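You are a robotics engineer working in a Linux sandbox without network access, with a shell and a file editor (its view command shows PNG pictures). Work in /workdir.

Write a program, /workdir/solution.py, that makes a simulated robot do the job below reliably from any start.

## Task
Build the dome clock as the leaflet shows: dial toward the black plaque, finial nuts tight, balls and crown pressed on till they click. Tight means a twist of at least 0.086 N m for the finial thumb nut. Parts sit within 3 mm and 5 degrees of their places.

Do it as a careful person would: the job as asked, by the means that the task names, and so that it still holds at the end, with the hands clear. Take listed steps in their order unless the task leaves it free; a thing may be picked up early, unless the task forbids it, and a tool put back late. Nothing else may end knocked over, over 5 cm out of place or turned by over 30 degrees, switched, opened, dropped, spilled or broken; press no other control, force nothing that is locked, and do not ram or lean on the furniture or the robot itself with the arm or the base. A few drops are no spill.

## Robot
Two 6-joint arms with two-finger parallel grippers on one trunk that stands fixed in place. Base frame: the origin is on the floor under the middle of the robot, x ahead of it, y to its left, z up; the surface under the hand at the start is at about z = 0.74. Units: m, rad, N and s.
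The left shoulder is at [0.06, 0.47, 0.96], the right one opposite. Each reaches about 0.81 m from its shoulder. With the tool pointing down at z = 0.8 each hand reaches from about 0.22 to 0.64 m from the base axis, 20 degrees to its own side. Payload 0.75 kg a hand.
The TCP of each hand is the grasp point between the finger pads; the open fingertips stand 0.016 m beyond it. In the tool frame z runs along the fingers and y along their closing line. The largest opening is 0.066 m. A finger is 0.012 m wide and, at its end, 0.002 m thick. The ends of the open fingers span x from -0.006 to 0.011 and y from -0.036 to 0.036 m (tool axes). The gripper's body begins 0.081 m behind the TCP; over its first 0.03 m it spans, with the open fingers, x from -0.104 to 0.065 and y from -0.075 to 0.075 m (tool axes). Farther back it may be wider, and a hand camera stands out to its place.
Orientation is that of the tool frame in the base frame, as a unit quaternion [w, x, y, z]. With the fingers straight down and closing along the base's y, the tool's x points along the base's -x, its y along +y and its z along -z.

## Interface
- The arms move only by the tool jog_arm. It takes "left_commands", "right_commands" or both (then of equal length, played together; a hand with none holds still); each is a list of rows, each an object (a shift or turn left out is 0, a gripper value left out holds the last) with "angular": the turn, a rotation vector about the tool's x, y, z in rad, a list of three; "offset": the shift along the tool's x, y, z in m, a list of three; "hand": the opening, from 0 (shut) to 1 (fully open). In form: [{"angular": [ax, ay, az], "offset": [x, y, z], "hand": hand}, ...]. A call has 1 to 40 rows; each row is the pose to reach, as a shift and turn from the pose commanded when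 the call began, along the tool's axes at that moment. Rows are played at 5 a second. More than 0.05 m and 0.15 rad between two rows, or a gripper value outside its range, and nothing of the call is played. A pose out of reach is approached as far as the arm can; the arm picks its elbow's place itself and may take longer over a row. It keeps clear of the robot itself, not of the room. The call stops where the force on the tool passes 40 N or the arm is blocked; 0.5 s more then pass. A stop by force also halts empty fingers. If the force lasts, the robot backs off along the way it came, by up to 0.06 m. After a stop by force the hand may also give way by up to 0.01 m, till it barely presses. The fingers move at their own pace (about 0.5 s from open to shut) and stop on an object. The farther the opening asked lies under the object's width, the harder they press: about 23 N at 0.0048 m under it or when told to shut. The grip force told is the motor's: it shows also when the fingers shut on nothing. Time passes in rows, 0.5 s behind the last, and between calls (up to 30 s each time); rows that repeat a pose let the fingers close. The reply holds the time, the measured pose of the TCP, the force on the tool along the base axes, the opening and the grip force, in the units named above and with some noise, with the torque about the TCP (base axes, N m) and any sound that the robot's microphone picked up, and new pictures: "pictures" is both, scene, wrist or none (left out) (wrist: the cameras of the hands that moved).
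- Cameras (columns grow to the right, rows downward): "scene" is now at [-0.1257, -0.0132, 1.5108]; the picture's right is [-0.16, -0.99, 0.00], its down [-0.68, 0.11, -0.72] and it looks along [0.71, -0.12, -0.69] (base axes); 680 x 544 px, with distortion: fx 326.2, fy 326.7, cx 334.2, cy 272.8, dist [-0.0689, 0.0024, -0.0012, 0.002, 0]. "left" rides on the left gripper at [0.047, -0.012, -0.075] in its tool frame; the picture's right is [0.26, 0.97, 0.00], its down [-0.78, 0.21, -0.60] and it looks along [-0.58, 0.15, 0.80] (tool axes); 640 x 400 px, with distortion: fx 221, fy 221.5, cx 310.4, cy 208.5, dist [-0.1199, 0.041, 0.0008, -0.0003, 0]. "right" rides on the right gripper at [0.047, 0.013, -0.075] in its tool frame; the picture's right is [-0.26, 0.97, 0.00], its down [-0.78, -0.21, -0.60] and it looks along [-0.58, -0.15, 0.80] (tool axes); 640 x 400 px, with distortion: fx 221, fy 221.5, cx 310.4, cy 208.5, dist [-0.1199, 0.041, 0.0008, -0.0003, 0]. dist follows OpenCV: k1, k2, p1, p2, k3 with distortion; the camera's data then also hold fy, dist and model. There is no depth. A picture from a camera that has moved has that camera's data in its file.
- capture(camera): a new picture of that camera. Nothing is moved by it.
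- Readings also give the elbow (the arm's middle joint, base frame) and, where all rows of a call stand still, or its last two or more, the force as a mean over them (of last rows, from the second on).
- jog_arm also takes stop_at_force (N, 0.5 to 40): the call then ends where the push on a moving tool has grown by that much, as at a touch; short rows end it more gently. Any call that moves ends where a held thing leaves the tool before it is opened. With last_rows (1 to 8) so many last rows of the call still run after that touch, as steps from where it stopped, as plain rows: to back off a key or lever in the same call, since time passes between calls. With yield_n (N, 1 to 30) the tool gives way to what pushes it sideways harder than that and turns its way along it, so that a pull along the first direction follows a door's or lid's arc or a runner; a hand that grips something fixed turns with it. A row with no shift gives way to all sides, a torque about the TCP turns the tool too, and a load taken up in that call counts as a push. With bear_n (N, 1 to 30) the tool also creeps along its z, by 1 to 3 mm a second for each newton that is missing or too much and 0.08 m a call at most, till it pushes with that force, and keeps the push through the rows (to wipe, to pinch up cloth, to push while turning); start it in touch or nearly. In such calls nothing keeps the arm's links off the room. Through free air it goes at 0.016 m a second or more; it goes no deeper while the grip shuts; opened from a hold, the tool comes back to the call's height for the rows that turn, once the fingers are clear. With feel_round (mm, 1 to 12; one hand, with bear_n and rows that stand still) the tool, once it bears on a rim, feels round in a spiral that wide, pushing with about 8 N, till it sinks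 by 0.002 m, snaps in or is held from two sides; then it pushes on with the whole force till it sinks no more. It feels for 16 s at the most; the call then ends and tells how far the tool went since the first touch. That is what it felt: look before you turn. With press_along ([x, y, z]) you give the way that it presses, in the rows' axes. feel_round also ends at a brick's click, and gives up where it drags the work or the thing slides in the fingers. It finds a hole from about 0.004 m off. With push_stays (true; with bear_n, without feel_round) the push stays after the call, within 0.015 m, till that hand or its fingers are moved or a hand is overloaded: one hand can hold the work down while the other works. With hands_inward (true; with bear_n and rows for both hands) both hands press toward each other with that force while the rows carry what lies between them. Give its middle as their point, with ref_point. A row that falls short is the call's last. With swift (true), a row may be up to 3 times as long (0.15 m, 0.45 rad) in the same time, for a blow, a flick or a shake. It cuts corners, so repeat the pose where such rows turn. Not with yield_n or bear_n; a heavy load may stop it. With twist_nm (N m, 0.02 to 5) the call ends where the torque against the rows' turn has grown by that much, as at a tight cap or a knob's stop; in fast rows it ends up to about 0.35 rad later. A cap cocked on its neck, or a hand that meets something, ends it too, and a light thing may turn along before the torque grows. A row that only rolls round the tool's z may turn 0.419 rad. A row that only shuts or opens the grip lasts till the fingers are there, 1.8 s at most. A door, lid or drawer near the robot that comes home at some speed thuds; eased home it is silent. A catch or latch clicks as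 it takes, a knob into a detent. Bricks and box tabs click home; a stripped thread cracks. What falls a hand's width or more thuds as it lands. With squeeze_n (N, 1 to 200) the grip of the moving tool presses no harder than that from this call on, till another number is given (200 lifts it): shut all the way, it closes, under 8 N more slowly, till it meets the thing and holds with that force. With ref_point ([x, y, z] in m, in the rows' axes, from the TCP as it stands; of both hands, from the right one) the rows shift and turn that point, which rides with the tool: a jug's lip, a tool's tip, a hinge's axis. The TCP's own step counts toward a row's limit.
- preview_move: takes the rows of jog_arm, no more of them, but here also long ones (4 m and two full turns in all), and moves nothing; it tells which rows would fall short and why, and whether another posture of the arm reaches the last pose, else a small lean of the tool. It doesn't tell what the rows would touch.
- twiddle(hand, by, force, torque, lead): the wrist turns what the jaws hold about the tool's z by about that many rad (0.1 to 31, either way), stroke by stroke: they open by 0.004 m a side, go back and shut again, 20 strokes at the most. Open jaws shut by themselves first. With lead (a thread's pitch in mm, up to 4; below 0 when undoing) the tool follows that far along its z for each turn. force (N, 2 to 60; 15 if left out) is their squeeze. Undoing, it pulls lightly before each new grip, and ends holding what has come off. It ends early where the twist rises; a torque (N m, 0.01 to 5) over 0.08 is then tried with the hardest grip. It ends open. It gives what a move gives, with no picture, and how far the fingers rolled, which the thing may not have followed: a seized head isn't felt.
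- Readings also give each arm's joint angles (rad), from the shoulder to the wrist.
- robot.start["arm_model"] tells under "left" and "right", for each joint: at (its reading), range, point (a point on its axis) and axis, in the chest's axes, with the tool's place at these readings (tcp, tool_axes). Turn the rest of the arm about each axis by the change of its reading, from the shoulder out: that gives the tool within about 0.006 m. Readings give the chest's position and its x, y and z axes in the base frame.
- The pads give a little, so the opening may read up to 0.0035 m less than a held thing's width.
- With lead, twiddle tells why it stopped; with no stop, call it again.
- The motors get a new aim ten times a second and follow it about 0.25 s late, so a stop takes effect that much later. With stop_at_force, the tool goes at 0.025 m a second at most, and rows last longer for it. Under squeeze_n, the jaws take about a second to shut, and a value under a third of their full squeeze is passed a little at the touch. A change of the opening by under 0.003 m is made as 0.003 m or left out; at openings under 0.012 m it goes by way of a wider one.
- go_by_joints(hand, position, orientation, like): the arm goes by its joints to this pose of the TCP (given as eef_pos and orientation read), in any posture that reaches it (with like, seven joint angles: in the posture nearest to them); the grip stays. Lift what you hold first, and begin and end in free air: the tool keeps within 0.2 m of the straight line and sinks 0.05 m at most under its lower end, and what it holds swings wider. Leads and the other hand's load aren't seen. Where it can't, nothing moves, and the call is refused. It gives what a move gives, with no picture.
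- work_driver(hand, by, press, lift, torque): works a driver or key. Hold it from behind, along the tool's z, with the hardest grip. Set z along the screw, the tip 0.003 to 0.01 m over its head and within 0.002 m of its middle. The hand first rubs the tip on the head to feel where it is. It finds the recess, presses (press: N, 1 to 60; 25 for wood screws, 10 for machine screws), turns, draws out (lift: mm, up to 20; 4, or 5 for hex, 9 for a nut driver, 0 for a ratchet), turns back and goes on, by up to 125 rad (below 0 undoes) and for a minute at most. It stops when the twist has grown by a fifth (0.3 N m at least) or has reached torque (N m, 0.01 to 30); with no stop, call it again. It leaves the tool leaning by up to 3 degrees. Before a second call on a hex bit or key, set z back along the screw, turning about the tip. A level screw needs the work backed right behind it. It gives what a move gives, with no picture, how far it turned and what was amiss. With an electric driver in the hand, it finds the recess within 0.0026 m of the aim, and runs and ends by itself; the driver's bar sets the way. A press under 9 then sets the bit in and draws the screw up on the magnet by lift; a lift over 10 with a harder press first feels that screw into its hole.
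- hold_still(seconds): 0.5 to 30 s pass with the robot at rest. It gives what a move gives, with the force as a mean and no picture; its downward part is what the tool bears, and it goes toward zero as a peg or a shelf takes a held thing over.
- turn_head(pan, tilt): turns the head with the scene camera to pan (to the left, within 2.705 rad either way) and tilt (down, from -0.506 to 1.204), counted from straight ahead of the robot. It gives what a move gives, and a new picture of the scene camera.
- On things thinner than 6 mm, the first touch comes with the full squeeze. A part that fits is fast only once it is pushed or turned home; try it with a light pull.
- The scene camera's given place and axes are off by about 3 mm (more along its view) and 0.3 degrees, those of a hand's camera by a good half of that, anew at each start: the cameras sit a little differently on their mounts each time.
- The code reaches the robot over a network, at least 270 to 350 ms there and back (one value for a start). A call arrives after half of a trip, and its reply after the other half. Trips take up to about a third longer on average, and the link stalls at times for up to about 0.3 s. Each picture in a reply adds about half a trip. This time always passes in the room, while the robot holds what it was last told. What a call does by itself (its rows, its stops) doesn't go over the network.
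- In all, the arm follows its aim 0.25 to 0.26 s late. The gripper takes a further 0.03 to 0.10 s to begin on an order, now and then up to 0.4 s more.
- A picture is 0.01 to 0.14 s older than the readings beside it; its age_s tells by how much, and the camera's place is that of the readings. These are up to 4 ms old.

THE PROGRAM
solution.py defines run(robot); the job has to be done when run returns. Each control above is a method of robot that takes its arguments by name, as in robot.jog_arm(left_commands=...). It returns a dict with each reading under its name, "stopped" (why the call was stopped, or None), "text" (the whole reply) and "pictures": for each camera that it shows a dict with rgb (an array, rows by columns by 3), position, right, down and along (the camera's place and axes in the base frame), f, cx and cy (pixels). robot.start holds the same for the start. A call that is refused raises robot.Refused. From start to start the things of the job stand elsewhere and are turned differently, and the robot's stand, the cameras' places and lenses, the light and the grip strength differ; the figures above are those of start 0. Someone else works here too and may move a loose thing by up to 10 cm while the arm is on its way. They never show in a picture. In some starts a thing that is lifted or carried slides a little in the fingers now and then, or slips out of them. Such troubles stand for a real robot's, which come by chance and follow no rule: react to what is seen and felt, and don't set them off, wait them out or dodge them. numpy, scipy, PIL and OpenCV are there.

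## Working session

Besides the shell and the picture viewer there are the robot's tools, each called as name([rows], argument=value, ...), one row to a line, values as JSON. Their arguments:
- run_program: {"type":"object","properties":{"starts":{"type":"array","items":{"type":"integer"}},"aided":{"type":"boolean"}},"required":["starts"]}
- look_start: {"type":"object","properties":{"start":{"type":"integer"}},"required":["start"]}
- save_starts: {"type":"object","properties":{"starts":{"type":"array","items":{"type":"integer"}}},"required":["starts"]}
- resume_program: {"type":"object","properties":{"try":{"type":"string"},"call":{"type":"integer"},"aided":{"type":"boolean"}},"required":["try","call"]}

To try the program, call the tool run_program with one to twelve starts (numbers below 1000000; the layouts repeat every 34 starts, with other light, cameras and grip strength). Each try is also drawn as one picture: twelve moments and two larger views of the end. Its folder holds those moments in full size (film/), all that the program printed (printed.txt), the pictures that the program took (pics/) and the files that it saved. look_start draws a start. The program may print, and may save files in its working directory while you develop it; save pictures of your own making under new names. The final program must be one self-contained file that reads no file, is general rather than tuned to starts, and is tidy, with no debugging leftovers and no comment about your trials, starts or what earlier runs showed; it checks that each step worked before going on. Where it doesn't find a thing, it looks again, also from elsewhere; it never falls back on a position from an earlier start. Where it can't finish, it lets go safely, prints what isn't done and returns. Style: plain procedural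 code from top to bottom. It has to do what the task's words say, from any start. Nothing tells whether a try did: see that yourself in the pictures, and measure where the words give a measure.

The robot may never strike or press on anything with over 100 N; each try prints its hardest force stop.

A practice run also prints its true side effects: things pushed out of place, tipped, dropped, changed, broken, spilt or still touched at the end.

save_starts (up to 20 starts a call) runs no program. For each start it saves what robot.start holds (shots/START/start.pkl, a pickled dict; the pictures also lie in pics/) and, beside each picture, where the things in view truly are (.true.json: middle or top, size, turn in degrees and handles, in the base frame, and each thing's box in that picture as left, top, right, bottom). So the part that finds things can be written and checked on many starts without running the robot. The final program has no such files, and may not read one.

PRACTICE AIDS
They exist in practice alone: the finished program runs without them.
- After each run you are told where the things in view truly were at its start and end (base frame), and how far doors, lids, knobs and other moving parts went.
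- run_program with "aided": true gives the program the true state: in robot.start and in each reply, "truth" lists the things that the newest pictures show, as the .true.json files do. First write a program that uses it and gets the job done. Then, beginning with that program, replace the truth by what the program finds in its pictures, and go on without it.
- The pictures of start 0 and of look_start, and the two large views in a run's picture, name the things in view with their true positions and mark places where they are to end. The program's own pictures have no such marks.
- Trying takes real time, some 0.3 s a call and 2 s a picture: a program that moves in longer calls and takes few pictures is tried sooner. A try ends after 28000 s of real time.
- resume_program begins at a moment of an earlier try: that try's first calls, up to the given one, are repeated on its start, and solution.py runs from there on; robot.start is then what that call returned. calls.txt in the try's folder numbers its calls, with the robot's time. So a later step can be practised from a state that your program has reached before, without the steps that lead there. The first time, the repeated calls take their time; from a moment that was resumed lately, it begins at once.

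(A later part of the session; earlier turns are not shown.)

View /workdir/tmp/v.png

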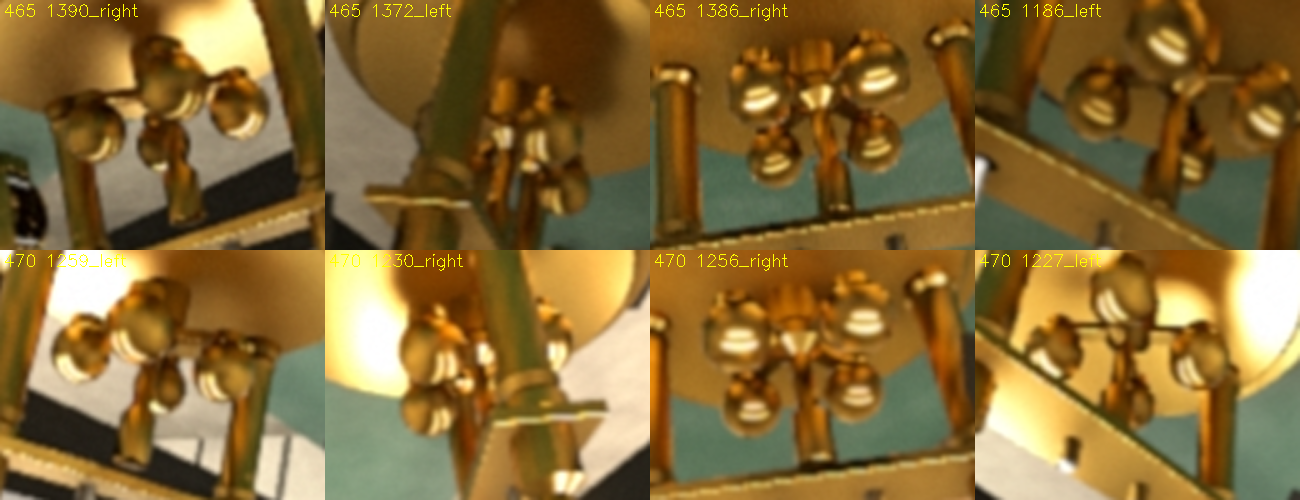

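```bash
cd /workdir; cmp solution.py runs/054_start471/solution.py && echo "tested file = final file"; python -m py_compile solution.py && echo compiles; grep -nE "^(import|from) " solution.py; echo ---; grep -nE "open\(|imwrite|imread|pickle|np\.load|np\.save|truth|sys\.path|/workdir|TODO|debug" solution.py; echo ---; grep -niE "#.*(trial|earlier run|start [0-9]|run [0-9])" solution.py; echo ---; for d in runs/054_start*; do echo "$d: $(tr '\n' '|' < $d/printed.txt)"; done
```

```text
tested file = final file
compiles
2:from itertools import product
4:import cv2
5:import numpy as np
6:from scipy import ndimage
7:from scipy.optimize import linear_sum_assignment
8:from scipy.spatial import ConvexHull, KDTree
9:from scipy.spatial.transform import Rotation
---
---
---
runs/054_start460: At the balls: the ball slipped from the fingers.|The clock is built.|
runs/054_start461: At the nuts: the robot's body is in the way of the left arm.|The clock is built.|
runs/054_start462: At the platform: the platform is not where it was.|At the nuts: the nut is not where it was.|The clock is built.|
runs/054_start463: At the platform: the platform slipped from the fingers.|At the platform: the platform slipped from the fingers.|At the dome: the dome slipped from the fingers.|The clock is built.|
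runs/054_start464: The clock is built.|
runs/054_start465: At the balls: the ball is not where it was.|At the balls: the ball slipped from the fingers.|The clock is built.|
runs/054_start466: The clock is built.|
runs/054_start467: The clock is built.|
runs/054_start468: At the pillars: the pillar slipped from the fingers.|At the platform: the platform slipped from the fingers.|At the platform: the platform slipped from the fingers.|At the platform: the platform doesn't show on the base as it should.|At the platform: the platform doesn't show on the base as it should.|At the platform: the platform doesn't show on the base as it should.|At the platform: the platform doesn't show on the base as it should.|At the platform: the platform is not to be found.|At the platform: the platform is not to be found.|At the platform: the platform is not to be found.|At the platform: the platform is not to be found.|Not done: the platform, the nuts, the movement, the crown, the dome, clearing the hands|
runs/054_start469: The clock is built.|
runs/054_start470: At the platform: the platform is not where it was.|The clock is built.|
runs/054_start471: At the nuts: the nut slipped from the fingers.|The clock is built.|
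```

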